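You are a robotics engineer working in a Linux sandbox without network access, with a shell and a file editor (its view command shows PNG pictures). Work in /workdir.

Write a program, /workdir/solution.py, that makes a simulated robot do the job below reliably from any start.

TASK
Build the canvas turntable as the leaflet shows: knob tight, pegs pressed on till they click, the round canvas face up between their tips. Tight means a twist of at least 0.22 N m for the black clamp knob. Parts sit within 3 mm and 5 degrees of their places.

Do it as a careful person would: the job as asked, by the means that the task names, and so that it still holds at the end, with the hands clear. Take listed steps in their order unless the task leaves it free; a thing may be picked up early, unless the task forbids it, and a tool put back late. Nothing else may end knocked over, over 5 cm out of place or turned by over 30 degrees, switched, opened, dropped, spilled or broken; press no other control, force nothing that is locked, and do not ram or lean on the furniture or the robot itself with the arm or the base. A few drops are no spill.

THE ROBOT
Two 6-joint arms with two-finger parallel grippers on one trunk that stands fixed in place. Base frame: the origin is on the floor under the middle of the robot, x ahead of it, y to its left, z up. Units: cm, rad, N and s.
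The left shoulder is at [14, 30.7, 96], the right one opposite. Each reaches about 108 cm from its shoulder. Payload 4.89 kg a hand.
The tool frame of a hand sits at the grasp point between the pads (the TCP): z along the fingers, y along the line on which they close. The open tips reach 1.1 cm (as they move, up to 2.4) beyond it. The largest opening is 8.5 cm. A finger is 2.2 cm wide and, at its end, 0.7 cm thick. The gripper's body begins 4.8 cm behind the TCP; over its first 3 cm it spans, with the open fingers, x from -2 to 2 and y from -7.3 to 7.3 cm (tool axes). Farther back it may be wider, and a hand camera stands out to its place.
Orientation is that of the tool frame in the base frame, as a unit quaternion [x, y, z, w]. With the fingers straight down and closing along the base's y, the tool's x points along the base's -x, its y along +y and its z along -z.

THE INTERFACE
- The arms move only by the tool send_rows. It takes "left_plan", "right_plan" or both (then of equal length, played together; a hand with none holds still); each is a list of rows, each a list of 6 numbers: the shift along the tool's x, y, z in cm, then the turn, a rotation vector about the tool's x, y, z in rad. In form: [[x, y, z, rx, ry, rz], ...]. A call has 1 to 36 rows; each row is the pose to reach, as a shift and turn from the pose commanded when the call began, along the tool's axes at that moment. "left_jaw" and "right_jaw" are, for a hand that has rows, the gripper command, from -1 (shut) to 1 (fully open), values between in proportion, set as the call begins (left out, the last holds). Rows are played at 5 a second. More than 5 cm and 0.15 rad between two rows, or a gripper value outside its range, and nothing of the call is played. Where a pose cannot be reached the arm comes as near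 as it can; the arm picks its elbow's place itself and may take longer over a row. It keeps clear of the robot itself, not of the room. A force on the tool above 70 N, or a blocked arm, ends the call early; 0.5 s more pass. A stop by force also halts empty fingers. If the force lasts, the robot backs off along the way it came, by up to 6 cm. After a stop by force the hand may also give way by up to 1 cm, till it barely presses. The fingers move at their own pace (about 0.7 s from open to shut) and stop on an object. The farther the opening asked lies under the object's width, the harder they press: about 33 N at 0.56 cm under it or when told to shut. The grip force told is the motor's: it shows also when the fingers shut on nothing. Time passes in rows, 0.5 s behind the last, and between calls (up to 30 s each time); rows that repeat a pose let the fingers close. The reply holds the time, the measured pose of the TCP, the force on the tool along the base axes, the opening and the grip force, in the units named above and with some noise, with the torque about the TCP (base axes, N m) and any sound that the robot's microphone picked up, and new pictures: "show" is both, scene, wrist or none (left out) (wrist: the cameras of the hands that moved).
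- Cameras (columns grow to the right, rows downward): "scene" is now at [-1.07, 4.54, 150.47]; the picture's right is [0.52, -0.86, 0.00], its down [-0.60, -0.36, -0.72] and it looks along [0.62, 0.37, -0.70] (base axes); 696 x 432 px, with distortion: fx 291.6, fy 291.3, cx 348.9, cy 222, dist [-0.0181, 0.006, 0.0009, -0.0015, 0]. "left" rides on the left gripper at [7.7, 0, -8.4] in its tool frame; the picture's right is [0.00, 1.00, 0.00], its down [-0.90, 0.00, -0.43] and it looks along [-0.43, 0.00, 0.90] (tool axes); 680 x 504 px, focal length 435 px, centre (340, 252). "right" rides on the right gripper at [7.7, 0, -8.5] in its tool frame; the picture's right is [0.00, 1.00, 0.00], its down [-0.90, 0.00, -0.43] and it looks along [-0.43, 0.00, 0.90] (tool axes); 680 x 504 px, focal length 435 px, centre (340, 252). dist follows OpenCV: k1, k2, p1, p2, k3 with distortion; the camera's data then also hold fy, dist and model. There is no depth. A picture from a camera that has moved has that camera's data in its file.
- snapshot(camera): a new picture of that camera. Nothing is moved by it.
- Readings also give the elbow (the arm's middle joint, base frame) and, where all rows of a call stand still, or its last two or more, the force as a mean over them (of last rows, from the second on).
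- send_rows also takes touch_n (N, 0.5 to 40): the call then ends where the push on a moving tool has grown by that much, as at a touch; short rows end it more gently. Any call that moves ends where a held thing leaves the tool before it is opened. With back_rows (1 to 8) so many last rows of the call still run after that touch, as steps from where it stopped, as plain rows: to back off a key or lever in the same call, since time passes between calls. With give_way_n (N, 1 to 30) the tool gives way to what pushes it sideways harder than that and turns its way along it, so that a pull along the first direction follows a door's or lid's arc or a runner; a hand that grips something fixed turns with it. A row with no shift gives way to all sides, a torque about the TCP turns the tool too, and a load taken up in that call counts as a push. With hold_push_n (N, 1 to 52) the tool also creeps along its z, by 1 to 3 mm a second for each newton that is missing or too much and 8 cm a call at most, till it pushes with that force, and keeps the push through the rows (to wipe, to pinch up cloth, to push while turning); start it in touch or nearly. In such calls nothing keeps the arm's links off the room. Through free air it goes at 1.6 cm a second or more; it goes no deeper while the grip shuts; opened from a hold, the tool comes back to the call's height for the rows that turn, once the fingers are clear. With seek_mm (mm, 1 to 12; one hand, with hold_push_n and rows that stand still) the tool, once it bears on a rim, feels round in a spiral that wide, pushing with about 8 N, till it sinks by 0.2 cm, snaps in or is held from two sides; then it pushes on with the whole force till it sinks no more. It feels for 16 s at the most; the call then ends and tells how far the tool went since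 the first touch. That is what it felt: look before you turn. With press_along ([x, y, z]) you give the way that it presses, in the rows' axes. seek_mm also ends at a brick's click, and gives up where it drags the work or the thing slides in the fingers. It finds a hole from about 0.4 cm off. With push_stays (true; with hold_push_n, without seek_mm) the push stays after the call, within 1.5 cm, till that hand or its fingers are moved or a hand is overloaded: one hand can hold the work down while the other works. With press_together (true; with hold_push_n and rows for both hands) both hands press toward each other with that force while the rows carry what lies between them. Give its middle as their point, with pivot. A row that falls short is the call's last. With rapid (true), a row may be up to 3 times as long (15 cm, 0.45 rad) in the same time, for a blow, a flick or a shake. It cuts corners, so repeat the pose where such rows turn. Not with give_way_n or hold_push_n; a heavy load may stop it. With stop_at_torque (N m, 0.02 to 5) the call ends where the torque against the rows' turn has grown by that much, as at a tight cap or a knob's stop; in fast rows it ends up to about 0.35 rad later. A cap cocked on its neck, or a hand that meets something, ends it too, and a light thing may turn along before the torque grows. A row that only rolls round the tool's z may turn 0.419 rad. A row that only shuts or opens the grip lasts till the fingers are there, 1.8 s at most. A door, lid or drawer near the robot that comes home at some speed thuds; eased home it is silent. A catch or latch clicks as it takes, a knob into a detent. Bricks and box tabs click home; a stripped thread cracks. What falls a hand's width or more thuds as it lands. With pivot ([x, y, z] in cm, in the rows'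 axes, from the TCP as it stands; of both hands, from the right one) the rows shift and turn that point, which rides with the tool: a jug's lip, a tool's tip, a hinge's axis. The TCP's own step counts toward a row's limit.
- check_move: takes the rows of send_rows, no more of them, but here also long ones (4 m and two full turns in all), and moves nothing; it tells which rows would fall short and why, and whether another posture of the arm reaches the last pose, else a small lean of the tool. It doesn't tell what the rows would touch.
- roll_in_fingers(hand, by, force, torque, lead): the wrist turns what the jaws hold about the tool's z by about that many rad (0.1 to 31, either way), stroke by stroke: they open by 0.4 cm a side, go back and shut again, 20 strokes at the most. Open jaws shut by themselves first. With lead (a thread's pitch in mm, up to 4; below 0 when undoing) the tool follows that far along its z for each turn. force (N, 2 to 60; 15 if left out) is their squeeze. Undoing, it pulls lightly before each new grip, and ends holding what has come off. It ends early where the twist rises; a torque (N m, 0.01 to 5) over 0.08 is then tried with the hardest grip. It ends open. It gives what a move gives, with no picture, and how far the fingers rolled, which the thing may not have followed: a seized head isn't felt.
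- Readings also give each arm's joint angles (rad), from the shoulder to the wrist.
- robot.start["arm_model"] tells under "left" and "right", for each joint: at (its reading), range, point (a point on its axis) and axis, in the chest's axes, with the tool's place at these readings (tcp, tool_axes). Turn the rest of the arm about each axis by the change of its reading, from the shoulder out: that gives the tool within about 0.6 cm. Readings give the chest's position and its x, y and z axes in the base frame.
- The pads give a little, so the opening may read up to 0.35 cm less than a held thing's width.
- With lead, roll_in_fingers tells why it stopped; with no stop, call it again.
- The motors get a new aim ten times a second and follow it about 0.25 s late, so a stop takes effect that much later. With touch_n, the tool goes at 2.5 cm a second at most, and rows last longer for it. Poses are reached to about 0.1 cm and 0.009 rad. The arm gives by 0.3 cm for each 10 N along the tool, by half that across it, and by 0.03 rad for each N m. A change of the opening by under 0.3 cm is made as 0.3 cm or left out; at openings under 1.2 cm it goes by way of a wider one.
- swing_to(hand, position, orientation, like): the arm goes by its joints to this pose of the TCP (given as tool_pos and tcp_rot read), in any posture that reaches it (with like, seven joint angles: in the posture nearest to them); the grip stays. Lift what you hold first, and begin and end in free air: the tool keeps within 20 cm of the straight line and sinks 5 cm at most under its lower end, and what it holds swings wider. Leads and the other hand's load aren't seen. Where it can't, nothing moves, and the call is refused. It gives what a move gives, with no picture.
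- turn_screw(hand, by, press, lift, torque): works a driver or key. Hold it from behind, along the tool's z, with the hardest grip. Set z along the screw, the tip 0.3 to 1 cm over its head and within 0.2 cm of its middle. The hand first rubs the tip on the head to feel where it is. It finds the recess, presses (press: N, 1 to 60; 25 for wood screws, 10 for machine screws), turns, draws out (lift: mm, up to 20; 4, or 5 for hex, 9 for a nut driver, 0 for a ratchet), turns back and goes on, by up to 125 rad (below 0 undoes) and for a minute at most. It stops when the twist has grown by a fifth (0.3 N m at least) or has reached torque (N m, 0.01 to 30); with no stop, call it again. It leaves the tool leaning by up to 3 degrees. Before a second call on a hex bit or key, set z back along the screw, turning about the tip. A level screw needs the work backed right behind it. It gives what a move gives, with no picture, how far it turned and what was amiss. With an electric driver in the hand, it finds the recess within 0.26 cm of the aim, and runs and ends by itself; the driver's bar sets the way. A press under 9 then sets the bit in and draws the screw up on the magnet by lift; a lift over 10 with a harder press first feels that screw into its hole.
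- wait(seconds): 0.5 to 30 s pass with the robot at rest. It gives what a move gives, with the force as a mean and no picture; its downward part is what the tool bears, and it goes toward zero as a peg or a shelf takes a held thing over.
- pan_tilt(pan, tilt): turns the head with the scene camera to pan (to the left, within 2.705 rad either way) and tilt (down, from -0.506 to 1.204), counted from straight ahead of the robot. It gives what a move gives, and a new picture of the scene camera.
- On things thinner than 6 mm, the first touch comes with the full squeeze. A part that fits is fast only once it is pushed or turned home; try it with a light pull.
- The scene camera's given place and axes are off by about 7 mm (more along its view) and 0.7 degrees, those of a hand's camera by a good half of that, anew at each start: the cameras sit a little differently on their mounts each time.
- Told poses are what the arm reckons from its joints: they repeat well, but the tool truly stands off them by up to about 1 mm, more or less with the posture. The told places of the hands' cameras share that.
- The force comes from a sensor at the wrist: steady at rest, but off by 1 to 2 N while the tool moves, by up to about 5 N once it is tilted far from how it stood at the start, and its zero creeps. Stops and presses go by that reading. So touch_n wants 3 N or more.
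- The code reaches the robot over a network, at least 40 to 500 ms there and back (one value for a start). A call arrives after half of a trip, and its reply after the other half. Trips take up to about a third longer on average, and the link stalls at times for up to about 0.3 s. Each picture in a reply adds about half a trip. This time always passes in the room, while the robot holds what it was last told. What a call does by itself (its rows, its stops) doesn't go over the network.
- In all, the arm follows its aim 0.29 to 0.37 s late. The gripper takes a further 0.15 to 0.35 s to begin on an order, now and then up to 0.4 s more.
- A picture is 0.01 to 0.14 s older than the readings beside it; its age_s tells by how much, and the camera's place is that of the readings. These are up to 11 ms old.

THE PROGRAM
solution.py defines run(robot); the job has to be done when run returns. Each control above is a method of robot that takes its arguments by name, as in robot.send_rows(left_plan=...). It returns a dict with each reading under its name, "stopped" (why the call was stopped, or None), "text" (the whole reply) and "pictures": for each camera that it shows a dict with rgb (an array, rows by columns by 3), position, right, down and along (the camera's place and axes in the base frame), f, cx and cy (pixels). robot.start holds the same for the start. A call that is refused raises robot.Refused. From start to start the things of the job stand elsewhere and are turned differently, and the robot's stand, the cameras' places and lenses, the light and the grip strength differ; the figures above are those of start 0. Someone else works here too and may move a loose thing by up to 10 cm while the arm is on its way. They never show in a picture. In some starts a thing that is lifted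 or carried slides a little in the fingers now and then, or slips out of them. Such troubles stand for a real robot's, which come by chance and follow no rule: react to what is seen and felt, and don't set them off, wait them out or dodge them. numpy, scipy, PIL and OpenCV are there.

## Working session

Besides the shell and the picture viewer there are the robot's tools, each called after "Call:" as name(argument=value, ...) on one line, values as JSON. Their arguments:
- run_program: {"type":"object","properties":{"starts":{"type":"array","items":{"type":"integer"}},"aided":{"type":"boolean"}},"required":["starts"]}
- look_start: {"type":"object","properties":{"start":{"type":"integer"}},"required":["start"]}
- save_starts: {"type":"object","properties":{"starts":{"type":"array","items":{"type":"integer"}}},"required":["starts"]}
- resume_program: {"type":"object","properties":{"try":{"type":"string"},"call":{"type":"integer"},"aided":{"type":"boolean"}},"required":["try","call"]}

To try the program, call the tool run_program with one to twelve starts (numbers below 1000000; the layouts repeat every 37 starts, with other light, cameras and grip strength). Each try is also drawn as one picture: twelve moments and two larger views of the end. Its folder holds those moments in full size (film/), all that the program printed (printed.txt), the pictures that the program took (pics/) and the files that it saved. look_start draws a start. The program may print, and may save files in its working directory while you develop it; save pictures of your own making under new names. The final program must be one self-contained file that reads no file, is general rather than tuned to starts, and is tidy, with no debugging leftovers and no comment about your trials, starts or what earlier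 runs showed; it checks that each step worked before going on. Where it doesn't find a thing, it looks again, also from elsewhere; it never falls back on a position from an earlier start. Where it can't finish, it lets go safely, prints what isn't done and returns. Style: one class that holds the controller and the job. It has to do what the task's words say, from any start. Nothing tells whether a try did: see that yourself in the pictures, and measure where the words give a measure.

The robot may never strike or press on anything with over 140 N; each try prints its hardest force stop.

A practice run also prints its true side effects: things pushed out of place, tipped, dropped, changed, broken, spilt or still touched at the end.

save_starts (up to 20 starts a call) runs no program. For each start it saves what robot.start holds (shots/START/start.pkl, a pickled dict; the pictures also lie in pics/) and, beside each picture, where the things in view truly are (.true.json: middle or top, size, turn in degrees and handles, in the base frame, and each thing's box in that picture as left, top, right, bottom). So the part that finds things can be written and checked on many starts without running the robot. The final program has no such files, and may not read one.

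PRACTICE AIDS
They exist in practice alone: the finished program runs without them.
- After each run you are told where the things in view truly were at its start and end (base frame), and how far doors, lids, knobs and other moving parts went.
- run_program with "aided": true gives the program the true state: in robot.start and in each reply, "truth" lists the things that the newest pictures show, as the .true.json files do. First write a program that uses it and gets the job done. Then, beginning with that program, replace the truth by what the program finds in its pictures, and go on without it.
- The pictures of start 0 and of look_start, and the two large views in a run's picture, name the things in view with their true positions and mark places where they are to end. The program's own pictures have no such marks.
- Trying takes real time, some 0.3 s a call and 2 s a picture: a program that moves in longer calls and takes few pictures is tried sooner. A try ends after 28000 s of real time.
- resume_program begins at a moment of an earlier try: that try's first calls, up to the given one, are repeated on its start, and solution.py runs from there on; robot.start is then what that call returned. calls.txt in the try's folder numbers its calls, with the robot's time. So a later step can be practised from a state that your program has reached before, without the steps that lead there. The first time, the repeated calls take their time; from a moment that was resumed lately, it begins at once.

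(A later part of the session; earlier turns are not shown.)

```bash
cd /workdir; sed -n 420,800p src/b_job.py
```

```text
        """Parts are taken from the turntable outward; one that lies askew off it waits for more room."""
        distance = gap(pose[:3, 3], self.stand[:3, 3])
        return tilt_of(pose) > 0.3 and distance > 12, distance

    def beside_foot(self, point):
        return point[2] < 78 and 5 < gap(point, self.stand[:3, 3]) < 13

    def facing(self, point):
        """The heading for a look at a point; under the turntable's arms the camera sees from outside."""
        x, y, _ = self.stand[:3, 3] - point
        return np.arctan2(y, x) if self.beside_foot(point) else self.easy_heading(point)

    def peer(self, point, heading, height, ahead, opening=None):
        """A picture of a point from close by, with the fingers clear of the turntable."""
        goal = viewpoint(point, heading, height, 10 if self.beside_foot(point) else ahead)
        if gap(goal[:3, 3], self.stand[:3, 3]) < 17:
            goal[2, 3] = max(goal[2, 3], self.top_height() + 3)
        self.travel(goal, opening)
        return self.look()

    def find(self, name):
        """Looks at a loose part from close by, searching first for one that has gone astray."""
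        part = PARTS[name]
        height, ahead = (29, 6.5) if part.face[1] > 5 else (21, 5.5)
        spots = self.spots_round(self.stand[:3, 3])
        point = self.homes[name][0][:3, 3] if self.homes[name] else self.rack[:3, 3]
        if self.lost is not None:
            point, self.lost = self.lost[:3, 3], None
            spots = [point, point + (-9, 6, 0), point + (5, -10, 0)] + spots
        misses = 0
        while misses < 5:
            if self.missing(name) and spots:
                self.record(self.overlook(spots.pop(0)), name)
            elif self.loose[name]:
                pose = min(self.loose[name], key=self.turn_of)
                point = middle_of(name, pose) - part.hold.middle
                heading = self.facing(point) + (0, 0.7, -0.7, 1.4, -1.4)[misses]
                if name != "canvas" and tilt_of(pose) < 0.05 and not misses and not self.beside_foot(point):
                    heading = yaw_of(self.best_grasp(name, pose)[0]) + np.pi
                view = self.peer(point, heading, height, ahead, part.hold.span if name != "canvas" else 8.5)
                self.forget(name, pose)
                remembered = list(self.loose[name])
                self.record(view, name, [pose])
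                for other in self.loose[name]:
                    if gap(middle_of(name, other), point) < 2 and all(other is not old for old in remembered):
                        return self.settled(view, name, other)
                spots, misses = [point] + spots, misses + 1
            elif part.face[1] < 5 and gap(point, self.rack[:3, 3]) < 20 and self.shift_canvas():
                spots = [carry(self.rack, (-10, 0, 0))]
            else:
                break
        raise LookupError(f"The {name} isn't to be found.")

    def settled(self, view, name, pose):
        """A part's pose measured again; one that doesn't lie as it was laid out takes a second picture."""
        part = PARTS[name]
        best = levelled(view, name, pose, part.rest)
        self.forget(name, pose)
        if (tilt_of(pose) > 0.07 or abs(pose[2, 3] - part.rest) > 0.7
                or all(gap(best[:3, 3], home[:3, 3]) > 0.6 for home in self.homes[name])):
            view.blockers.append((self.built(), self.stand))
            point = middle_of(name, pose) - part.hold.middle
            guesses = [guess for guess in self.askew(view, name, [pose]) if gap(guess[:3, 3], point) < 6]
            heading = self.facing(point)
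            heading -= np.copysign(0.8 if self.beside_foot(point) else 1.2,
                                   wrap(yaw_of(view.tool) + np.pi - heading))
            second = self.peer(point, heading, view.camera[2, 3] - point[2], 8)
            second.blockers += view.blockers[1:]
            best = seen_twice(view, second, name, guesses[:5] + [pose])
        self.loose[name].append(best)
        return best

    def roomiest(self, name, place, tools, openings, costs):
        """Of tool poses at a part's place, the one that best keeps clear of all else, with its room."""
        things = [(self.built(), self.stand), (RACK, self.rack), (BOUNDS, self.rack), (RAILS, self.rails)]
        things += [(PARTS[kind].shape, pose) for kind, places in self.loose.items() for pose in places
                   if kind != name or gap(pose[:3, 3], place[:3, 3]) > 2]
        balls = np.array(list(map(self.hand_at, tools, openings)))
        centres, radii = balls[..., :3].reshape(-1, 3), balls[..., 3].ravel()
        room = [distance_to(shape, carry(np.linalg.inv(pose), centres)) for shape, pose in things]
        room.append(np.where(radii > 0, centres[:, 2] - BOARD, 2))
        room.append(np.hypot(*(centres - self.bases["left"])[:, :2].T) - 6)
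        room = (np.min(room, 0) - radii).reshape(len(tools), -1).min(1)
        worth = np.minimum(room, 2) - costs - 10 * (room < 0.15)
        for index, tool in enumerate(tools):
            wrist = abs(self.wrist_turn(tool[:3, 3], yaw_of(tool) + np.pi))
            worth[index] -= 0.3 * wrist + 20 * (wrist > 2.75 - 0.5 * (np.pi - tilt_of(tool)))
            worth[index] -= 20 * self.overreach(backed(tool, 4)).any()
            for other in self.blocked:
                if gap(other[:3, 3], tool[:3, 3]) < 2 and abs(other[:3, 1] @ tool[:3, 1]) > 0.85:
                    worth[index] -= 1.5 + 1.5 * (other[:3, 0] @ tool[:3, 0] > 0.97)
        return tools[worth.argmax()], room[worth.argmax()]

    def grasp_at(self, name, pose, axes):
        """The tool pose with these axes that pinches the part and keeps the tips off the ground."""
        hold = hold_for(name, pose, axes)
        tips = carry(pose, hold.middle) + hold.depth * axes[:, 2]
        lowest = extent(PARTS[name].shape, pose)[0][2]
        floor = max(lowest + (min(hold.tips, 0.08) if pose[2, 3] == PARTS[name].rest else 0.1),
                    (BOARD if lowest > BOARD - 0.3 else TABLE) + 0.08)
        corner = tips[2] - np.abs(axes[2, :2]) @ (1.1, hold.width / 2 + 1)
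        return backed(pose_of(tips + max(floor - corner, 0) * UP, axes), finger_reach(hold.width))

    def best_grasp(self, name, pose):
        """How to take a part: along its axis if that can be done, else leaning; with the room left."""
        count = {"arm": 2, "platter": 4}.get(name, 24)
        if count == 24:
            way = np.arctan2(pose[2, 1], pose[2, 0]) if tilt_of(pose) > 0.02 else (
                self.easy_heading(pose[:3, 3]) - yaw_of(pose))
            pose = pose @ upright((0, 0, 0), way)
        ways = []
        for lean in (0, 0.6, -0.6, -0.8, -1.0)[:1 if name == "platter" else 5]:
            for heading in 2 * np.pi * np.arange(count) / count:
                axes = pose[:3, :3] @ fingers_down(heading, lean)
                if axes[2, 2] < -0.5:
                    ways.append((axes, 4 * (lean != 0) + abs(lean) + 5 * abs(axes[2, 1])))
        if name == "peg" and tilt_of(pose) > 1.2:
            ways += [(fingers_down(np.arctan2(*pose[1::-1, 2]) + quarter, lean), 8 + abs(lean))
                     for quarter in QUARTERS for lean in (0, 0.5, -0.5, -0.8, -1.0)]
        if name == "arm" and tilt_of(pose) < 0.9:
            ways += [(pose[:3, :3] @ fingers_down(side * heading), 7) for side in (-1, 1)
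                     for heading in (0.8, np.pi / 2, 2.3)]
        elif name == "arm":
            roll = max(QUARTERS[1:], key=lambda angle: pose[2, :3] @ turn((angle, 0, 0))[:, 2])
            rolled = pose[:3, :3] @ turn((roll, 0, 0))
            ways = [(rolled @ fingers_down(heading, lean), 0) for heading in (0, np.pi)
                    for lean in ((-0.9, -0.7, 0.7) if roll == np.pi else (0,))]
        if not ways:
            raise LookupError(f"The {name} lies upside down.")
        return self.roomiest(name, pose, [self.grasp_at(name, pose, axes) for axes, _ in ways],
                             [hold_for(name, pose, axes).span for axes, _ in ways],
                             np.array([cost for _, cost in ways]))

    def grasp(self, name):
        """Closes the fingers on a loose part; tells whether it got that far."""
        part, pose = PARTS[name], self.find(name)
        goal, room = self.best_grasp(name, pose)
        hold = hold_for(name, pose, goal[:3, :3])
        refusals = sum(gap(other[:3, 3], goal[:3, 3]) < 1 for other in self.blocked)
        if (room < 0.15 or refusals > 1) and self.make_room(name, pose):
            return False
        if name != "arm":
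            pose = pose @ upright((0, 0, 0), yaw_of(np.linalg.inv(pose) @ goal) + np.pi)
        if self.travel(backed(goal, 3.5), hold.span - np.clip(0.6 - 2 * room, 0, 0.8),
                       **{"touch_n": 9} if room < 0.15 else {}):
            view = self.look()
            view.blockers += [(self.built(), self.stand), (RACK, self.rack)]
            slack, height = float(tilt_of(pose) > 0), pose[2, 3]
            pose = sweep(view, part.shape, pose, [0.3, 0.3, 0.3 * slack, 0, 0, 0])
            pose, support = fit(view, part.shape, pose, [1, 1, 0.3 * slack, 0.03 * slack, 0.03 * slack,
                                                         0.03 * (name in ("arm", "platter"))])
            if support < 0.45:
                return False
            pose = at_height(view, pose, height)
            goal = self.grasp_at(name, pose, self.tool[:3, :3])
            if self.move(goal, 0.5, touch_n=5):
                self.move(backed(self.tool, 0.1))
        if np.linalg.norm(self.tool[:3, 3] - goal[:3, 3]) > 0.3 + 0.6 * hold.depth:
            self.blocked.append(goal)
            self.move(backed(self.tool, 3.5))
            return False
        self.set_opening(0)
        grip = np.linalg.inv(self.tool) @ pose
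        grip[1, 3] -= carry(grip, hold.middle)[1]
        self.held = SimpleNamespace(name=name, grip=grip, hold=hold)
        self.forget(name, pose)
        return True

    def vacant(self, names, but=None):
        """The places where parts of these kinds were laid out and nothing lies now, but one part."""
        taken = [pose[:3, 3] for places in self.loose.values() for pose in places if pose is not but]
        return [home for name in names for home in self.homes[name]
                if all(gap(home[:3, 3], point) > 3.5 for point in taken)]

    def room_along(self, name, pose):
        """The room, up to 1, for a grasp with which a part that lies so can be stood up."""
        tool, room = self.best_grasp(name, pose)
        return min(room, 1) * (tool[:3, 2] @ pose[:3, 2] < CROSSWISE)

    def set_down(self):
        """Stands the held part on a vacant place to be taken anew.

        One that is held crosswise is laid there; an arm is then tipped so far that it falls face up.
        """
        name, grip = self.held.name, self.held.grip
        crosswise = grip[2, 2] > CROSSWISE
        attitude = pose_of(axes=self.carried[:3, :3]) if crosswise else np.eye(4)
        homes = self.vacant([name] + ["bearing", "ring", "knob"] * int(crosswise)) or self.homes[name]
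        if name == "arm" and crosswise:
            way = np.cross(-grip[2, :3], UP)
            rest = np.arccos(-grip[2, 2]) - (0.75 if self.held.hold is ARM_FACES else 1.0)
            attitude = pose_of(axes=turn(rest * way / np.linalg.norm(way)))
            homes = [self.rails @ upright((9, 0, BOARD - TABLE), np.pi / 2)]
        step = np.pi if name == "arm" and not crosswise else np.pi / 12
        places = []
        for home, yaw in product(homes, np.arange(0, 6.28, step)):
            pose = home @ upright((0, 0, 0), yaw) @ attitude
            wanted, now = extent(PARTS[name].shape, home), extent(PARTS[name].shape, pose)
            shift = np.r_[np.mean(wanted, 0)[:2] - np.mean(now, 0)[:2], wanted[0][2] - now[0][2]]
            places.append(pose_of(shift) @ pose)
        costs = [-3 * self.room_along(name, place) if crosswise and name != "arm" else 0 for place in places]
        goal, _ = self.roomiest(name, self.stand, [self.holding(place) for place in places],
                                [self.held.hold.span] * len(places), np.array(costs))
        self.travel(raised(goal, 3))
        self.move(raised(goal, -0.4), 0.3, touch_n=4)
        self.release()
        self.loose[name].append(goal @ grip)
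        self.move(backed(self.tool, 5), 1.5)

    def make_room(self, name, pose):
        """Frees a part that the fingers can't get round; tells whether it tried."""
        if gap(pose[:3, 3], self.rack[:3, 3]) < 12 and self.shift_canvas():
            return True
        part = PARTS[name]
        middle = np.mean(extent(part.shape, pose), 0)
        homes = self.vacant([name] if name == "arm" else ["bearing", "ring", "knob"], pose)
        ways = [(np.mean(extent(part.shape, home), 0) - middle) * (1, 1, 0) for home in homes]
        ways = [way for way in ways if np.linalg.norm(way) > 1]
        if (name in ("peg", "platter") or tilt_of(pose) > 0.1 or not ways
                or abs(pose[2, 3] - homes[0][2, 3]) > 0.3):
            return False
        way = min(ways, key=np.linalg.norm)
        way *= min(1, 8 / np.linalg.norm(way))
        heading = np.arctan2(-way[1], -way[0])
        axes = fingers_down(heading, 0.35)
        if name == "arm":
            axes = fingers_down(heading + np.pi * (abs(self.wrist_turn(middle, heading)) > 1.6))
        top = backed(pose_of(np.r_[middle[:2], pose[2, 3] + part.face[2]], axes), finger_reach(0))
        self.travel(backed(top, 2), opening=0)
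        self.move(backed(top, -1), 0.3, touch_n=4)
        start = self.tool
        self.play(stretch(start, pose_of(way) @ start, 0.4), hold_push_n=5,
                  press_along=(-UP @ start[:3, :3]).tolist())
        self.move(backed(self.tool, 3), 1.0)
        self.forget(name, pose)
        self.lost = self.tool
        return True

    def shift_canvas(self):
        """Slides the canvas along its rack, off what lies under it; tells whether it did."""
        if not self.loose["canvas"] or gap(self.loose["canvas"][0][:3, 3], self.rack[:3, 3]) > 2:
            return False
        start, end = (pose_of(carry(self.rack, (along, 0, 7.8)), fingers_down(yaw_of(self.rack)))
                      for along in (-10, -3.4))
        self.travel(raised(start, 2), opening=0)
        self.move(start, 0.5, touch_n=5)
        self.move(end, 0.4, touch_n=10)
        self.move(start, 1.5)
        self.loose["canvas"] = [upright(carry(self.rack, (5.3, 0, PARTS["canvas"].rest - TABLE)))]
        return True

    # Putting on

    def next_piece(self, name):
        """Where the next part of this kind belongs: (name, height, radius, bearing) on the stand."""
        radius = {"arm": ARM_RADIUS, "peg": STUD_RADIUS}.get(name, 0.0)
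        taken = [piece[3] for piece in self.pieces if piece[0] == name]
        options = [(name, PARTS[name].seat - TABLE, radius, row)
                   for row in (ROWS if radius else [0.0]) if row not in taken]
        begun = [piece for piece in options if self.held and self.on_pin(piece)]
        if name == "arm" and not begun:
            back = np.pi * (self.held.grip[0, 0] > 0)
            return min(options, key=lambda piece: abs(self.wrist_turn(
                self.stand[:3, 3], yaw_of(self.stand) + piece[3] + back)))
        return (begun + options)[0]

    def place_of(self, piece):
        """A piece's pose; a peg is turned along its arm, other round parts to a gap between two arms."""
        name, height, radius, bearing = piece
        yaw, between = yaw_of(self.stand) + bearing, self.gap_heading()
        yaw = {"arm": yaw, "peg": between + wrap(yaw - between, np.pi)}.get(name, between)
        return upright(carry(self.stand, radius * unit(bearing) + height * UP), yaw)

    def gap_heading(self):
        easy = self.easy_heading(self.stand[:3, 3])
        return easy + wrap(yaw_of(self.stand) - easy, np.pi / 2)

    def target(self, view, piece):
        """The pose at which the held part has to end; a peg goes by the arm that carries it."""
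        seat = self.place_of(piece)
        if piece[0] == "peg":
            arm = self.place_of(("arm", PARTS["arm"].seat - TABLE, ARM_RADIUS, piece[3]))
            view.blockers.append((self.built([p for p in self.pieces if p[0] in ("ring", "knob")]),
                                  self.stand))
            arm, support = fit(view, PARTS["arm"].shape, arm, [0.1, 0.1, 0, 0, 0, 0.02])
            if support > 0.5:
                seat[:2, 3] = carry(arm, [STUD_RADIUS - ARM_RADIUS, 0, 0])[:2]
        return seat

    def holding(self, pose):
        """The tool pose at which the held part has this pose."""
        return pose @ np.linalg.inv(self.held.grip)

    @property
    def carried(self):
        """The pose of the held part."""
        return self.tool @ self.held.grip

    def on_pin(self, piece):
        """Whether the held part is threaded over its pin."""
        now, seat = self.carried, self.place_of(piece)
        return (gap(now[:3, 3], seat[:3, 3]) < 0.4 and tilt_of(now) < 0.15
                and now[2, 3] < PARTS[piece[0]].pin + 0.1
                and (piece[0] != "arm" or abs(wrap(yaw_of(now) - yaw_of(seat))) < 0.15))

    def thread(self, piece):
        """Brings the held part over its pin and lowers it till it touches; tells whether it got there."""
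        part = PARTS[piece[0]]
        heading = yaw_of(self.holding(self.place_of(piece))) + np.pi
        seat = self.target(self.look_at_turntable(heading, piece[2] * unit(piece[3])), piece)
        for _ in range(3):
            if self.move(self.holding(raised(seat, part.pin + 0.5 - part.seat)), 2.5, touch_n=8):
                return False
            self.measure_grip(self.look())
            now = self.carried
            if gap(now[:3, 3], seat[:3, 3]) < 0.25 and tilt_of(now) < 0.03:
                break
        self.idle_force = self.reading["left_ft_force"][2]
        above = pose_of(np.r_[seat[:2, 3] - now[:2, 3], part.pin - now[2, 3]]) @ self.tool
        depths = np.r_[np.arange(-0.35, 0.6, 0.08), np.arange(0.7, part.pin - part.seat + 0.5, 0.25)]
        self.play([raised(above, -depth) for depth in depths], touch_n=4)
        return True

    def work_down(self, name):
        """Pushes, twists and wiggles the held part down its pin; tells whether it went all the way."""
        part = PARTS[name]
        enough = part.seat + {"washer": 0.5, "peg": 0.5}.get(name, 0.17)
        tries = [(10, 0, 0), (10, 0, 2), (10, 0, 4)]
        if name not in ("arm", "peg"):
            tries = [(5, 0, 0)] + 5 * [(5, 0.11, 0)] + [(8, 0, 2)] + 5 * [(8, -0.11, 0)] + [(10, 0, 4)]
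        for force, twist, seek in tries:
            before = self.carried
            if before[2, 3] < enough:
                break
            self.push(force, goal=turned(self.tool, twist * UP, before[:3, 3]) if twist else None,
                      **{"seek_mm": seek} if seek else {})
            if enough < self.carried[2, 3] < before[2, 3] - 0.3 and name != "peg":
                self.move(raised(self.tool, part.seat - 0.3 - self.carried[2, 3]), 0.25, touch_n=5)
        return self.carried[2, 3] < enough

    def click_peg(self, piece):
        """Presses the held peg, leaning outward as the platter gives; tells whether it clicked.

        One that stays high has missed its stud.  The fingers slide down a peg's sides at the hardest
        push, which is therefore made on its shoulder.
        """
        peg, axes = self.carried, self.tool[:3, :3]
        lean, pivot = 0.03 * unit(yaw_of(self.stand) + piece[3] + np.pi / 2), np.r_[peg[:2, 3], 79.4]
        self.push(28, rows=6, goal=turned(self.tool, lean, pivot))
        if self.clicked or self.carried[2, 3] > PARTS["peg"].seat + 0.2:
            return self.clicked
        self.push(40, rows=6)
        if not self.clicked:
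            self.ease_off()
            self.release()
            self.move(backed(pose_of(carry(peg, 4.2 * UP), axes), finger_reach(1.6)), 1.0)
            self.set_opening(1.6)
            self.push(4, rows=6)
            self.set_opening(0)
            self.push(50, rows=10, goal=turned(self.tool, lean, pivot))
        return self.clicked

    def count_pegs(self):
        """Puts a peg whose stud is seen to be empty back among the things to do."""
        view = self.look_at_turntable(self.gap_heading())
        for piece in [piece for piece in self.pieces if piece[0] == "peg" and self.shows(view, piece) < 0]:
            self.pieces.remove(piece)
            self.to_do.insert(0, "peg")

    def level_platter(self):
        """Frees a platter that stays tilted from the pressing, by a light push on its highest peg."""
        shape = self.built(self.pieces[3:])
        pegs = [piece for piece in self.pieces if piece[0] == "peg"]
        for force in (4, 7, 10):
            view, pose = self.look_at_turntable(self.gap_heading()), self.stand
            for reaches in ((5, 4, 3, 2), (3, 2, 1.5, 1.5)):
                pose, _ = fit(view, shape, pose, [1, 1, 0.3, 0.03, 0.03, 0.05], reaches)
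            if tilt_of(pose) < 0.014:
                break
            highest = self.place_of(max(pegs, key=lambda peg: pose[2, :3] @ unit(peg[3])))
            top = backed(pose_of(carry(highest, 4.7 * UP), fingers_down(self.gap_heading())), finger_reach(0))
```

```bash
cd /workdir; sed -n 800,1130p src/b_job.py; cat src/c_dev.py; cat dev/chaos1.py; cat dev/c32.py
```

```text
            top = backed(pose_of(carry(highest, 4.7 * UP), fingers_down(self.gap_heading())), finger_reach(0))
            self.travel(raised(top, 1), opening=0)
            self.move(raised(top, -0.8), 0.2, touch_n=force)
            self.move(raised(top, 2), 1.0)
            self.set_opening(3.8)

    def release(self):
        span, self.held = self.held.hold.span if self.held else 2.5, None
        self.set_opening(span)

    def seated(self, piece):
        """Looks whether the part lies in its place on the turntable, from a second side if need be."""
        name, before, others = piece[0], self.stand, self.built()
        self.pieces.append(piece)
        point = carry(self.stand, 0.5 * piece[2] * unit(piece[3]))
        point[2] = 81.2 if self.has("platter") else 78.4
        lean = 0.1 if name == "peg" else 0.0
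        for aside, height in ((0, 22), (0.6, 26)):
            self.travel(viewpoint(point, self.gap_heading() + aside, height, 5))
            view = self.look()
            if self.follow(view) or self.follow(view, wide=True):
                view.blockers.append((others, self.stand))
                seat = self.place_of(piece)
                pose = sweep(view, PARTS[name].shape, seat, [0.1, 0.1, 0, lean, lean, 0])
                pose, support = fit(view, PARTS[name].shape, pose, [0.2, 0.2, 0.2, 0.03, 0.03, 0.02])
                if (support > 0.45 and gap(pose[:3, 3], seat[:3, 3]) < 0.3 and tilt_of(pose) < 0.07 + lean
                        and abs(pose[2, 3] - seat[2, 3]) < 0.5 and face_colour(view, name, pose) > 0.3):
                    return True
            self.stand = before
        self.lost = self.place_of(self.pieces.pop())
        return False

    def add(self, name):
        """Fetches a part and puts it on; tells whether it is in its place."""
        if not self.grasp(name):
            return False
        piece, self.clicked = self.next_piece(name), False
        threaded = self.on_pin(piece)
        if not threaded:
            self.move(backed(self.tool, 4), 1.0)
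            if (not self.measure_grip(self.look()) or self.held.grip[2, 2] > -0.92
                    or self.held.hold is ARM_STUD):
                self.set_down()
                return False
            if name == "platter":
                x, y, _ = self.stand[:3, 3] - self.bases["right"]
                self.stand = upright(self.stand[:3, 3], np.arctan2(y, x) - ROWS[0])
        for _ in range(4):
            if ((threaded or self.thread(piece)) and self.work_down(name)
                    and (name != "peg" or self.click_peg(piece) or threaded)):
                break
            self.ease_off()
            if not self.held:
                self.release()
                self.lost = self.tool
                return False
            self.move(raised(self.tool, 3), 1.0)
            threaded = False
        else:
            self.set_down()
            return False
        self.ease_off()
        if name == "platter":
            self.stand = upright(self.stand[:3, 3], yaw_of(self.stand) + wrap(
                yaw_of(self.carried) - yaw_of(self.stand), np.pi / 2))
        self.release()
        if name == "knob":
            self.tighten()
            piece = (name, KNOB_HEIGHT - TABLE, 0.0, 0.0)
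        return self.seated(piece)

    # The knob

    def steady_platter(self):
        """Sets the right hand's fingers loosely on both sides of the arm that points toward it."""
        x, y, _ = self.stand[:3, 3] - self.bases["right"]
        heading = np.arctan2(y, x) + wrap(yaw_of(self.stand) + ROWS[0] - np.arctan2(y, x), np.pi / 2)
        axes = fingers_down(heading, 0.9)
        tips = np.r_[self.stand[:2, 3], 81.25] - 8.4 * unit(heading)
        goal = pose_of(tips - 2.35 * axes[:, 2], axes)
        self.steadying = True
        self.move(pose_of(goal[:3, 3] - 16 * unit(heading) + 14 * UP, axes), hand="right", opening=5.0)
        self.move(raised(goal, 3), 2.5, hand="right")
        self.move(goal, 0.5, hand="right", touch_n=5)
        if self.tools["right"][2, 3] > goal[2, 3] + 0.45:
            raise RuntimeError("the right hand can't get at the platter")
        self.set_opening(2.6, "right")

    def free_platter(self):
        if self.steadying:
            self.set_opening(5.0, "right")
            tool = self.tools["right"]
            back = -14 * unit(yaw_of(tool) + np.pi) + 14 * UP
            away = pose_of(tool[:3, 3] + back, tool[:3, :3])
            self.play(stretch(tool, raised(tool, 3), 1.5) + stretch(raised(tool, 3), away), "right")
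            self.park_right_hand()
            self.steadying = False

    def roll(self, angle, step, lead=0.0, **options):
        """Turns the tool about its own axis, following a thread; tells whether it was stopped."""
        count = int(np.ceil(abs(angle) / step))
        angles = angle * np.arange(1, count + 1) / count
        return self.send([[0, 0, lead * a / (2 * np.pi), 0, 0, a] for a in angles], **options)

    def turn_left_over(self):
        """How far the left wrist can still turn clockwise."""
        return self.reading["left_joint angles"][6] + 2.8

    def regrip_knob(self):
        self.set_opening(5.4)
        self.roll(self.turn_left_over() - 5.6, 0.39)
        self.set_opening(0)

    def tighten(self):
        """Screws the knob down, stroke by stroke, until the wrist feels the twist."""
        knob, axis = PARTS["knob"], self.stand[:3, 3]
        height = knob.seat + knob.hold.tips + finger_reach(knob.hold.width)
        self.move(pose_of(np.r_[axis[:2], height], fingers_down(self.gap_heading())), 1.0)
        self.steady_platter()
        self.regrip_knob()
        self.push(5, rows=3)
        for _ in range(14):
            if self.roll(self.turn_left_over(), 0.3, THREAD_PITCH, stop_at_torque=0.15):
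                break
            self.regrip_knob()
        else:
            raise RuntimeError("the knob turns without getting tight")
        twist = 0.0
        for _ in range(25):
            if self.turn_left_over() < 0.15:
                self.regrip_knob()
            angle = np.clip(KNOB_TWIST - twist, 0.04, 0.14)
            self.send([[0, 0, 0, 0, 0, angle * share] for share in (0.3, 0.6, 1, 1, 1)])
            twist = self.reading["left_moment"][2]
            if twist > KNOB_TWIST:
                break
        else:
            raise RuntimeError("the knob doesn't get tight")
        self.set_opening(5.6)
        self.move(raised(self.tool, 5), 2.0)
        self.free_platter()

    # The canvas

    @staticmethod
    def sideways(heading, dip=0.0):
        """Tool axes with one finger above the other, the camera on the right."""
        return fingers_down(heading, np.pi / 2 - dip) @ turn(-np.pi / 2 * UP)

    def canvas_grip(self, middle):
        """The canvas's pose in the tool, flat between the pads, with its middle about here."""
        return pose_of((middle[0], 0.8, middle[2]), self.sideways(0).T)

    def fingers_down_again(self):
        """Draws a level hand back, lifts it and swings it into its usual posture."""
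        if abs(self.tool[2, 1]) > 0.8:
            back = backed(self.tool, 4.6)
            high = pose_of(np.r_[back[:2, 3], 99.0], self.sideways(np.arctan2(*back[1::-1, 2]), 0.4))
            self.play(stretch(self.tool, back, 1.0) + stretch(back, high, 2.0) + [high])
            point = np.r_[self.stand[:2, 3], 103.0]
            self.swing(pose_of(point, fingers_down(self.easy_heading(point))),
                       [-0.35, 0.1, 0, 1.8, 1.9, 1.57, 0])

    def canvas_heading(self):
        """A heading through a gap between two pegs that keeps the wrist away from the trunk."""
        x, y, _ = self.stand[:3, 3] - self.bases["left"]
        wanted = np.arctan2(y, x) + 0.45
        off = wrap(yaw_of(self.stand) - wanted, np.pi / 2)
        return wanted + off - np.clip(off, -0.22, 0.22)

    def canvas_offset(self):
        """Measures from above where the pegs stand, and how far the canvas lies off their middle."""
        canvas = PARTS["canvas"]
        pegs = self.built([piece for piece in self.pieces if piece[0] in ("arm", "peg")])
        for aside in (0, 0.6):
            seat = upright(np.r_[self.stand[:2, 3], canvas.seat])
            self.travel(viewpoint(seat[:3, 3], self.gap_heading() + aside, 32, 3, -0.2), opening=8.5)
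            view = self.look()
            view.blockers.append((model([(0, 0, 8.05, -12, 1.6)]), seat))
            stand = sweep(view, pegs, best_turn(view, pegs, self.stand), [0.3, 0.3, 0, 0, 0, 0.05])
            stand, support = fit(view, pegs, stand, [1, 1, 0, 0, 0, 0.1])
            if support > 0.45:
                self.stand, view.blockers[-1] = stand, (pegs, stand)
                pose = sweep(view, canvas.shape, seat, [0.8, 0.8, 0, 0, 0, 0])
                pose, _ = fit(view, canvas.shape, pose, [1, 1, 0, 0, 0, 0])
                if match(view, canvas.shape, pose) > 0.15 and face_colour(view, "canvas", pose) > 0.4:
                    return (pose[:3, 3] - stand[:3, 3]) * (1, 1, 0)
        return np.full(3, np.inf)

    def pick_canvas(self):
        """Takes the canvas by its faces, from its rack or off the pegs; tells whether it is held."""
        canvas, pose = PARTS["canvas"], self.find("canvas")
        if extent(canvas.shape, pose)[1][2] < canvas.rest:
            raise RuntimeError("the canvas lies flat, where no finger gets under it")
        heading, dip = yaw_of(self.rack) - 0.09, 0.31
        if gap(pose[:3, 3], self.stand[:3, 3]) < 10:
            self.canvas_offset()
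            heading, dip = self.canvas_heading(), 0.1
        slope = turn(np.cross(UP, pose[:3, 2]))
        ahead, left = slope @ unit(heading), slope @ unit(heading + np.pi / 2)
        bite = carry(pose, 0.8 * UP) - 6.25 * ahead + 0.5 * left
        goal = backed(pose_of(bite, slope @ self.sideways(heading, max(dip + ahead[2], 0))), 0.75)
        before = pose_of(-4.8 * ahead) @ goal
        start = np.r_[62.0, bite[1], 104.0]
        self.travel(pose_of(start, fingers_down(self.easy_heading(start))), opening=3.6)
        self.swing(pose_of(np.r_[before[:2, 3], 99.0], self.sideways(heading, 0.31)),
                   [0.15, 0.7, 0, 1.6, 0.5, -2.3, -1.35])
        self.move(raised(before, 3))
        self.move(before, 0.6, touch_n=6)
        view = self.look()
        seen = sweep(view, canvas.shape, pose, [0.5, 0.5, 0.2, 0, 0, 0])
        seen, support = fit(view, canvas.shape, seen, [0.2, 0.2, 0.1, 0.01, 0.01, 0])
        if support < 0.3 or self.move(goal, 0.5, touch_n=6):
            return False
        self.set_opening(0)
        self.held = SimpleNamespace(name="canvas", grip=self.canvas_grip((0.5, 0, 6.8)), hold=canvas.hold)
        self.loose["canvas"] = []
        self.move(backed(pose_of(bite + 3.5 * UP, self.sideways(heading)), 0.75), 0.4)
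        return True

    def land_canvas(self, spot):
        """Lowers the held canvas to a spot till it touches; gives how high it stays above it."""
        goal = self.holding(upright(spot, self.canvas_heading()))
        self.play([raised(self.tool, max(goal[2, 3] + 1.5 - self.tool[2, 3], 0))])
        self.move(raised(goal, 1.5), 0.5)
        self.play([raised(goal, height) for height in np.arange(1.4, -0.6, -0.12)], touch_n=3)
        return self.carried[2, 3] - spot[2]

    def lay_canvas(self):
        """Lowers the held canvas between the tips of the pegs, feeling round if it lands on one."""
        pegs = self.built([piece for piece in self.pieces if piece[0] in ("ring", "knob", "peg")])
        self.move(raised(self.tool, 96 - self.tool[2, 3]), 1.5)
        for height in (8.0, 3.5, 1.8):
            above = np.r_[self.stand[:2, 3], PARTS["canvas"].seat + height]
            self.move(self.holding(upright(above, self.canvas_heading())), 2.5)
            view = self.look()
            self.measure_grip(view)
            stand = sweep(view, pegs, best_turn(view, pegs, self.stand) if height > 5 else self.stand,
                          [0.3, 0.3, 0.2, 0, 0, 0.03])
            stand, support = fit(view, pegs, stand, [1, 1, 0.3, 0, 0, 0.05])
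            if support > 0.4:
                self.stand = upright(np.r_[stand[:2, 3], TABLE], yaw_of(stand))
        seat = np.r_[self.stand[:2, 3], PARTS["canvas"].seat] + self.canvas_aim
        spots = [seat] + [seat + radius * unit(yaw_of(self.stand) + angle) for radius in (0.3, 0.6)
                          for angle in np.pi / 4 * np.array([0, 4, 2, 6, 1, 5, 3, 7])]
        heights = []
        for spot in spots:
            heights.append(self.land_canvas(spot))
            if heights[-1] < 0.55:
                break
        else:
            spot = spots[np.argmin(heights)]
            self.land_canvas(spot)
        for _ in range(4):
            error = (spot - self.carried[:3, 3]) * (1, 1, 0)
            if np.linalg.norm(error) < 0.05:
                break
            self.play([pose_of(error) @ self.tool] * 2)
        self.release()
        self.fingers_down_again()

    def add_canvas(self):
        """Fetches the canvas and lays it on the pegs; tells whether it is in its place."""
        if not self.pick_canvas():
            return False
        self.lay_canvas()
        offset = self.canvas_offset()
        if np.linalg.norm(offset) < 0.23:
            return True
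        if np.linalg.norm(offset) < 0.6:
            self.canvas_aim -= 0.7 * offset
        self.lost = self.stand
        return False

    # The whole job

    def attempt(self, name):
        """One try at the next part; after a mishap it looks how the turntable stands now."""
        try:
            if self.add_canvas() if name == "canvas" else self.add(name):
                return True
        except (InterruptedError, LookupError) as mishap:
            print(mishap)
        if name != "canvas":
            with suppress(RuntimeError):
                self.look_at_turntable(self.gap_heading())
        return False

    def build(self):
        self.park_right_hand()
        self.find_foot()
        self.survey()
        for _ in range(len(STEPS) + 3):
            if self.to_do[0] == "canvas":
                self.level_platter()
                self.count_pegs()
            if not any(self.attempt(self.to_do[0]) for _ in range(12)):
                break
            self.to_do.pop(0)
            if not self.to_do:
                return
        raise RuntimeError(f"the {self.to_do[0]} won't go into its place")

    def let_go(self):
        """Leaves both hands empty and clear of the work."""
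        with suppress(InterruptedError):
            if self.held and self.held.name == "canvas":
                self.lay_canvas()
            elif self.held:
                self.set_down()
        self.fingers_down_again()
        self.set_opening(max(self.reading["left_opening"], 5.6))
        self.move(backed(self.tool, 6))
        self.free_platter()


def run(robot):
    builder = TurntableBuilder(robot)
    try:
        builder.build()
        print("The turntable is built.")
    except (RuntimeError, robot.Refused) as trouble:
        print(f"Stopped: {trouble}. Not done: {', '.join(builder.to_do)}.")
        builder.let_go()


# ---- development harness (not part of the final program)
import pickle, time, traceback, sys
np.set_printoptions(precision=2, suppress=True, linewidth=200)
LOG = []; OUT = open('trace.txt', 'w'); STATE = {}
def say(*a):
    print(*a, file=OUT); OUT.flush()
def where():
    f = sys._getframe(2); names = []
    while f:
        if f.f_code.co_name in TurntableBuilder.__dict__ and f.f_code.co_name not in ('send', 'play', 'look', 'build'): names.append(f.f_code.co_name)
        f = f.f_back
    return '<'.join(names[:3])
class Proxy:
    def __init__(s, r): s.r = r; s.start = r.start; s.Refused = r.Refused; s.n = 0; s.last = r.start; s.out = open('log.pk', 'wb')
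    def __getattr__(s, name):
        def call(**kw):
            s.n += 1
            if s.n > STATE.get('max', 1500): raise KeyboardInterrupt
            x = getattr(s.r, name)(**kw); w = where()
            if name == 'snapshot':
                pic = dict(x['pictures'][kw['camera']]); pic['png'] = cv2.imencode('.png', pic.pop('rgb'))[1]
                b = STATE['b']
                pickle.dump(dict(n=s.n, where=w, pic=pic, truth=x.get('truth'), opening=s.last['left_opening'], state={k: v for k, v in b.__dict__.items() if k not in ('robot', 'reading')}), s.out); s.out.flush()
                STATE['truth'] = x.get('truth'); say(f'#{s.n} LOOK {w}')
            else:
                s.last = x; h = 'right' if 'right_plan' in kw else 'left'
                ex = [l[:110] for l in x['text'].split('\n') if not l.startswith(('left_', 'right_', 'chest', 'head ', 'clock', 'left joints', 'right joints'))]
                op = {k: (round(v, 2) if isinstance(v, float) else v) for k, v in kw.items() if not k.endswith('plan') and k not in ('press_along', 'position', 'orientation', 'like')}
                say(f"#{s.n} t{x['clock']} {w} n{len(kw.get(h+'_plan', []))} {op or ''} {h[0]}{x[h+'_tool_pos']} F{x[h+'_ft_force']} Mz{x[h+'_moment'][2]} w{x[h+'_opening']} j7 {x[h+'_joint angles'][6]}", *ex)
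                b = STATE.get('b')
                if b and b.held and b.held.name == 'canvas':
                    p = pose_of(x['left_tool_pos'], Rotation.from_quat(x['left_tcp_rot']).as_matrix()) @ b.held.grip
                    say('      carried', short(p), 'stand', b.stand[:2, 3])
            return x
        return call
def short(v):
    if isinstance(v, np.ndarray) and v.shape == (4, 4): return f'P{v[:3,3]} yaw{np.degrees(yaw_of(v)):.1f} tilt{np.degrees(min(tilt_of(v),np.pi-tilt_of(v))):.1f}'
    if isinstance(v, (tuple, list)): return '(' + ' '.join(short(x) for x in v) + ')'
    if isinstance(v, SimpleNamespace): return '~'
    if isinstance(v, float): return f'{v:.2f}'
    return str(v)
FITS = []
_fit = fit
def fit(*a, **k):
    r = _fit(*a, **k); FITS.append(r[1]); return r
def tr(name):
    t = STATE.get('truth') or []
    return [(x['centre'], x['yaw'], x['tilt']) for x in t if x['name'].endswith(' ' + name)]
def spy(name, extra=None):
    f = getattr(TurntableBuilder, name)
    def g(self, *a, **k):
        n = len(FITS); r = f(self, *a, **k)
        say('   ', name, short(a), '->', short(r), 'sup', np.array(FITS[n:][-4:]), extra(self, a, r) if extra else '')
        return r
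    setattr(TurntableBuilder, name, g)
def grip_info(s, a, r):
    g = s.held.grip; p = a[0].tool @ g; t = min(tr(s.held.name) or [([0, 0, 0],)], key=lambda x: np.linalg.norm(x[0] - p[:3, 3]))
    return f'grip {g[:3,3]} tilt {np.degrees(g[:3,2]).round(1)[:2] if s.held.name!="canvas" else np.degrees(g[:3,2]).round(1)[::2]} at {p[:3,3]} true {t}'
spy('measure_grip', grip_info); spy('follow', lambda s, a, r: f'{short(s.stand)} true {tr("foot")} {tr("platter") if s.has("platter") else ""}')
spy('find', lambda s, a, r: min(tr(a[0]) or [([0, 0, 0],)], key=lambda x: np.linalg.norm(x[0] - r[:3, 3])))
spy('target'); spy('work_down', lambda s, a, r: round(s.carried[2, 3], 2)); spy('seated', lambda s, a, r: tr(a[0][0])); spy('grasp'); spy('pick_canvas'); spy('make_room'); spy('level_platter', lambda s, a, r: tr('peg')); spy('shift_canvas'); spy('set_down'); spy('canvas_offset', lambda s, a, r: (tr('canvas'), tr('peg')))
spy('calibrate', lambda s, a, r: f'{s.mount[:3,3]} {np.degrees(Rotation.from_matrix(s.mount[:3,:3]).as_rotvec())}')
spy('survey', lambda s, a, r: {k: [p[:3, 3].round(1).tolist() for p in v] for k, v in s.loose.items()})
def summary(name):
    f = getattr(TurntableBuilder, name)
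    def g(self, *a):
        r = f(self, *a); line = f"{a[0] if a else 'canvas'}{'' if r else ' FAILED'}@{self.robot.n}"; say('=====', line); print(line, end=' ')
        pickle.dump({k: v for k, v in self.__dict__.items() if k not in ('robot', 'reading')}, open(f'state{self.robot.n}.pkl', 'wb'))
        return r
    setattr(TurntableBuilder, name, g)
summary('attempt')
_init = TurntableBuilder.__init__
def __init(self, robot):
    _init(self, robot); STATE['b'] = self
TurntableBuilder.__init__ = __init
_run = run
def run(robot):
    try: _run(Proxy(robot))
    except BaseException: say(traceback.format_exc()); print(traceback.format_exc()[-600:])
DEFAULTS = {'shoulder': np.array([6.0, 42.0, 96.0]), 'blocked': [], 'canvas_aim': np.zeros(3)}
CHAOS = {}
_play = TurntableBuilder.play
def play(self, path, hand='left', opening=None, **options):
    w = where()
    if CHAOS and 'truth' in self.robot.start and self.held and hand == 'left' and len(path) > 6 and not hasattr(self.held, 'fate') and ('travel' in w or (w.startswith('move<lay_canvas') and gap(path[0][:3, 3], path[-1][:3, 3]) > 5)):
        rng = CHAOS.setdefault('rng', np.random.default_rng(int(1000 * sum(self.robot.start['pictures']['left']['position'])) + int(self.robot.start['pictures']['left']['rgb'].sum()) + CHAOS.get('seed', 0)))
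        name = self.held.name; self.held.fate = True
        if name not in CHAOS.setdefault('done', []) and rng.random() < CHAOS.get(name, 0):
            CHAOS['done'].append(name)
            k = int(rng.integers(0, len(path) - 3)); held = self.held
            if k: _play(self, path[:k])
            self.held = None; say('    DROP', name, 'at row', k, 'of', len(path)); print(f'DROP@{self.robot.n}', end=' ')
            _play(self, path[k:k + 3], opening=held.hold.width + 0.7); self.set_opening(0)
            self.held = held; self.take(self.reading)
    return _play(self, path, hand, opening, **options)
TurntableBuilder.play = play
CHAOS.update(washer=0.3, bearing=0.3, platter=0.3, arm=0.25, ring=0.4, knob=0.4, peg=0.2, canvas=0.7)
import sys; sys.path.insert(0,'/workdir/dev')
from lg import *
L=logs('028_start100'); ims=[]
sh=S.PARTS['arm'].shape
for n in (146,150,212,214,220,222):
    e=L[n]; v=V(e); b=builder(e['state']); b.loose['arm']=[]
    print(n,e['where'],[(x['centre'],x['yaw'],x['tilt']) for x in e['truth'] if x['name'].endswith(' arm') and x['centre'][2]<80])
    ps=b.askew(v,'arm',[])
    for p in ps[:4]: print('   ',p[:3,3],p[2,:3],round(S.match(v,sh,p),2))
    ims.append(overlay(e,v,[(sh,p) for p in ps[:1]],(36.9,59.7,76.7),100,2))
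save(ims)
```

```bash
cd /workdir; cat dev/ed.py | head -30; cat dev/lg.py; sed -n 310,380p src/a_vision.py
```

```text
def sub(s,a,b,n=1):
    assert s.count(a)>=1, a
    assert n is None or s.count(a)==n, (a,s.count(a))
    return s.replace(a,b)
def load(): return open('/workdir/src/a_vision.py').read(), open('/workdir/src/b_job.py').read()
def store(a,b): open('/workdir/src/a_vision.py','w').write(a); open('/workdir/src/b_job.py','w').write(b)
def block(s,start,end,new):
    i=s.index(start); j=s.index(end,i); return s[:i]+new+s[j:]
import pickle, sys, numpy as np, cv2
sys.path.insert(0,'/workdir')
def logs(run):
    out={}
    with open(f'/workdir/runs/{run}/log.pk','rb') as f:
        while True:
            try: e=pickle.load(f)
            except EOFError: break
            out[e['n']]=e
    return out
def rgb(e): return cv2.imdecode(e['pic']['png'],1)
def crop(e,point,half,scale):
    p=e['pic']; R=np.c_[p['right'],p['down'],p['along']]; cam=np.eye(4); cam[:3,:3]=R; cam[:3,3]=p['position']-convert(e['state'])['offset']; cam=cam@e['state']['mount']
    l=(np.array(point)-cam[:3,3])@cam[:3,:3]; u=l[:2]/l[2]*p['f']+(p['cx'],p['cy'])
    M=np.array([[scale,0,half*scale-u[0]*scale],[0,scale,half*scale-u[1]*scale]])
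    return cv2.warpAffine(rgb(e),M,(2*half*scale,2*half*scale),flags=cv2.INTER_CUBIC)
def save(ims,name='/workdir/v.png',cols=3):
    h=max(i.shape[0] for i in ims); w=max(i.shape[1] for i in ims); rows=(len(ims)+cols-1)//cols
    o=np.zeros((rows*h,min(cols,len(ims))*w,3),np.uint8)
    for k,i in enumerate(ims): o[k//cols*h:k//cols*h+i.shape[0],k%cols*w:k%cols*w+i.shape[1]]=i
    cv2.imwrite(name,o[...,::-1])
import importlib.util
def module():
    src=open('/workdir/src/a_vision.py').read()+open('/workdir/src/b_job.py').read()
    import types; m=types.ModuleType('sol'); exec(compile(src,'sol','exec'),m.__dict__); return m
S=module()
np.set_printoptions(precision=2,suppress=True,linewidth=200)
def V(e):
    p=dict(e['pic']); p['rgb']=rgb(e); st=e['state']
    convert(st)
    return S.view_of(p,st['offset'],st['mount'],e['opening'])
def convert(st):
    if 'offset' not in st:
        st['offset']=(st['bracket'][:3,3]-S.CAMERA_PLACE)*(-1,1,-1)
        st['mount']=S.pose_of(S.CAMERA_AXES.T@(0,0,-st['offset'][2]))@st['mount']
    if st.get('held') is not None and not hasattr(st['held'],'hold'): st['held'].hold=S.PARTS[st['held'].name].hold
    for k in ('held',):
        h=st.get(k)
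        if h is not None and not hasattr(h.hold,'depth'): h.hold=S.PARTS[h.name].hold if abs(h.hold.width-S.PARTS[h.name].hold.width)<0.01 else S.PEG_ENDS
    if 'rails' not in st and st.get('homes'):
        arms=st['homes']['arm']; y=S.yaw_of(st['rack'])
        st['rails']=S.upright(np.r_[np.median([S.carry(p,(0.9,0,0)) for p in arms],0)[:2],74.0],y+np.median([S.wrap(S.yaw_of(p)-y,np.pi) for p in arms]))
    return st
def builder(st):
    b=S.TurntableBuilder.__new__(S.TurntableBuilder); b.__dict__.update({'shoulder': np.array([6.0, 42.0, 96.0]), 'blocked': []}); b.__dict__.update(convert(st)); return b
def overlay(e,v,items,point,half,scale):
    im=crop(e,point,half,scale); u=S.project(v,np.array(point,float))
    for shape,pose in items:
        px,nm,_=S.edge_samples(v,shape,pose)
        for p in (px-u+half)*scale: cv2.circle(im,(int(round(p[0])),int(round(p[1]))),1,(0,255,0),-1)
    return im
def bright(im,g=0.6): return (255*(im/255.)**g).astype(np.uint8)
                           centre=np.array([picture["cx"], picture["cy"]]), smooth=smooth,
                           colour=colour, slopes=slopes, noise=noise, edges=edges_of(slopes, noise),
                           blockers=[(finger_model(opening), tool)])


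def slopes_of(image):
    return np.stack([cv2.Sobel(image, cv2.CV_32F, 1, 0) / 8,
                     cv2.Sobel(image, cv2.CV_32F, 0, 1) / 8], -1)


def edges_of(slopes, noise):
    """Edge strength (0 to 1) and doubled edge angle of each pixel, as a complex number."""
    doubled = ((slopes[..., 0] + 1j * slopes[..., 1]) ** 2).sum(2)
    return doubled / (np.abs(doubled) + (3 * noise) ** 2)


def project(view, points):
    local = (points - view.camera[:3, 3]) @ view.camera[:3, :3]
    return local[..., :2] / np.maximum(local[..., 2:], 0.1) * view.f + view.centre


def in_sight(view, points):
    """Which points lie in the picture and aren't behind the fingers or what they hold."""
    pixels = project(view, points)
    result = ((pixels > 3) & (pixels < np.array(view.edges.shape[::-1]) - 4)).all(1)
    for shape, pose in view.blockers:
        back = np.linalg.inv(pose)
        result &= ~hidden(shape, carry(back, points), carry(back, view.camera[:3, 3]), 0.04)
    return result


def painted(view, colour):
    """Which pixels have this colour."""
    (first, last), chroma, light = colour
    hue, strength, lightness = np.moveaxis(view.colour, 2, 0)
    return (((hue - first) % (2 * np.pi) < last - first) & (strength >= chroma[0])
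            & (strength < chroma[1]) & (lightness > light[0]) & (lightness < light[1]))


def edge_samples(view, shape, pose):
    """The model's visible edge points: pixels, normals, and the pixels' change with the pose."""
    eye = carry(np.linalg.inv(pose), view.camera[:3, 3])
    points, ways = outline(shape, eye, 3.5 * np.linalg.norm(eye) / view.f)
    points, ways = carry(pose, points), ways @ pose[:3, :3].T
    shown = in_sight(view, points)
    points, ways = points[shown], ways[shown]
    pixels = project(view, points)
    along = project(view, points + 0.01 * ways) - pixels
    normals = along[:, ::-1] * (1, -1) / (np.hypot(*along.T)[:, None] + 1e-12)
    moves = [axis + 0 * points for axis in pose[:3, :3].T]
    moves += [np.cross(axis, points - pose[:3, 3]) for axis in pose[:3, :3].T]
    change = np.stack([project(view, points + 1e-3 * move) - pixels for move in moves], -1) / 1e-3
    return pixels, normals, change


def nudged(pose, step):
    return pose @ pose_of(step[:3], turn(step[3:]))


def sweep(view, shape, pose, spans):
    """The pose on a grid within ±spans (the model's x, y, z and turns) whose edges match best."""
    pixels, normals, change = edge_samples(view, shape, pose)
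    if len(pixels) < 15:
        return pose
    some = slice(None, None, 1 + len(pixels) // 260)
    pixels, normals, change = pixels[some], normals[some], change[some]
    speed = np.sqrt((change ** 2).sum(1).mean(0))
    counts = np.ceil(np.asarray(spans) * speed / 1.5)
    while np.prod(2 * counts + 1) > 9000:
        counts = np.floor(counts * 0.9)
    ticks = [np.linspace(-span, span, 2 * int(n) + 1) * (n > 0) for span, n in zip(spans, counts)]
```

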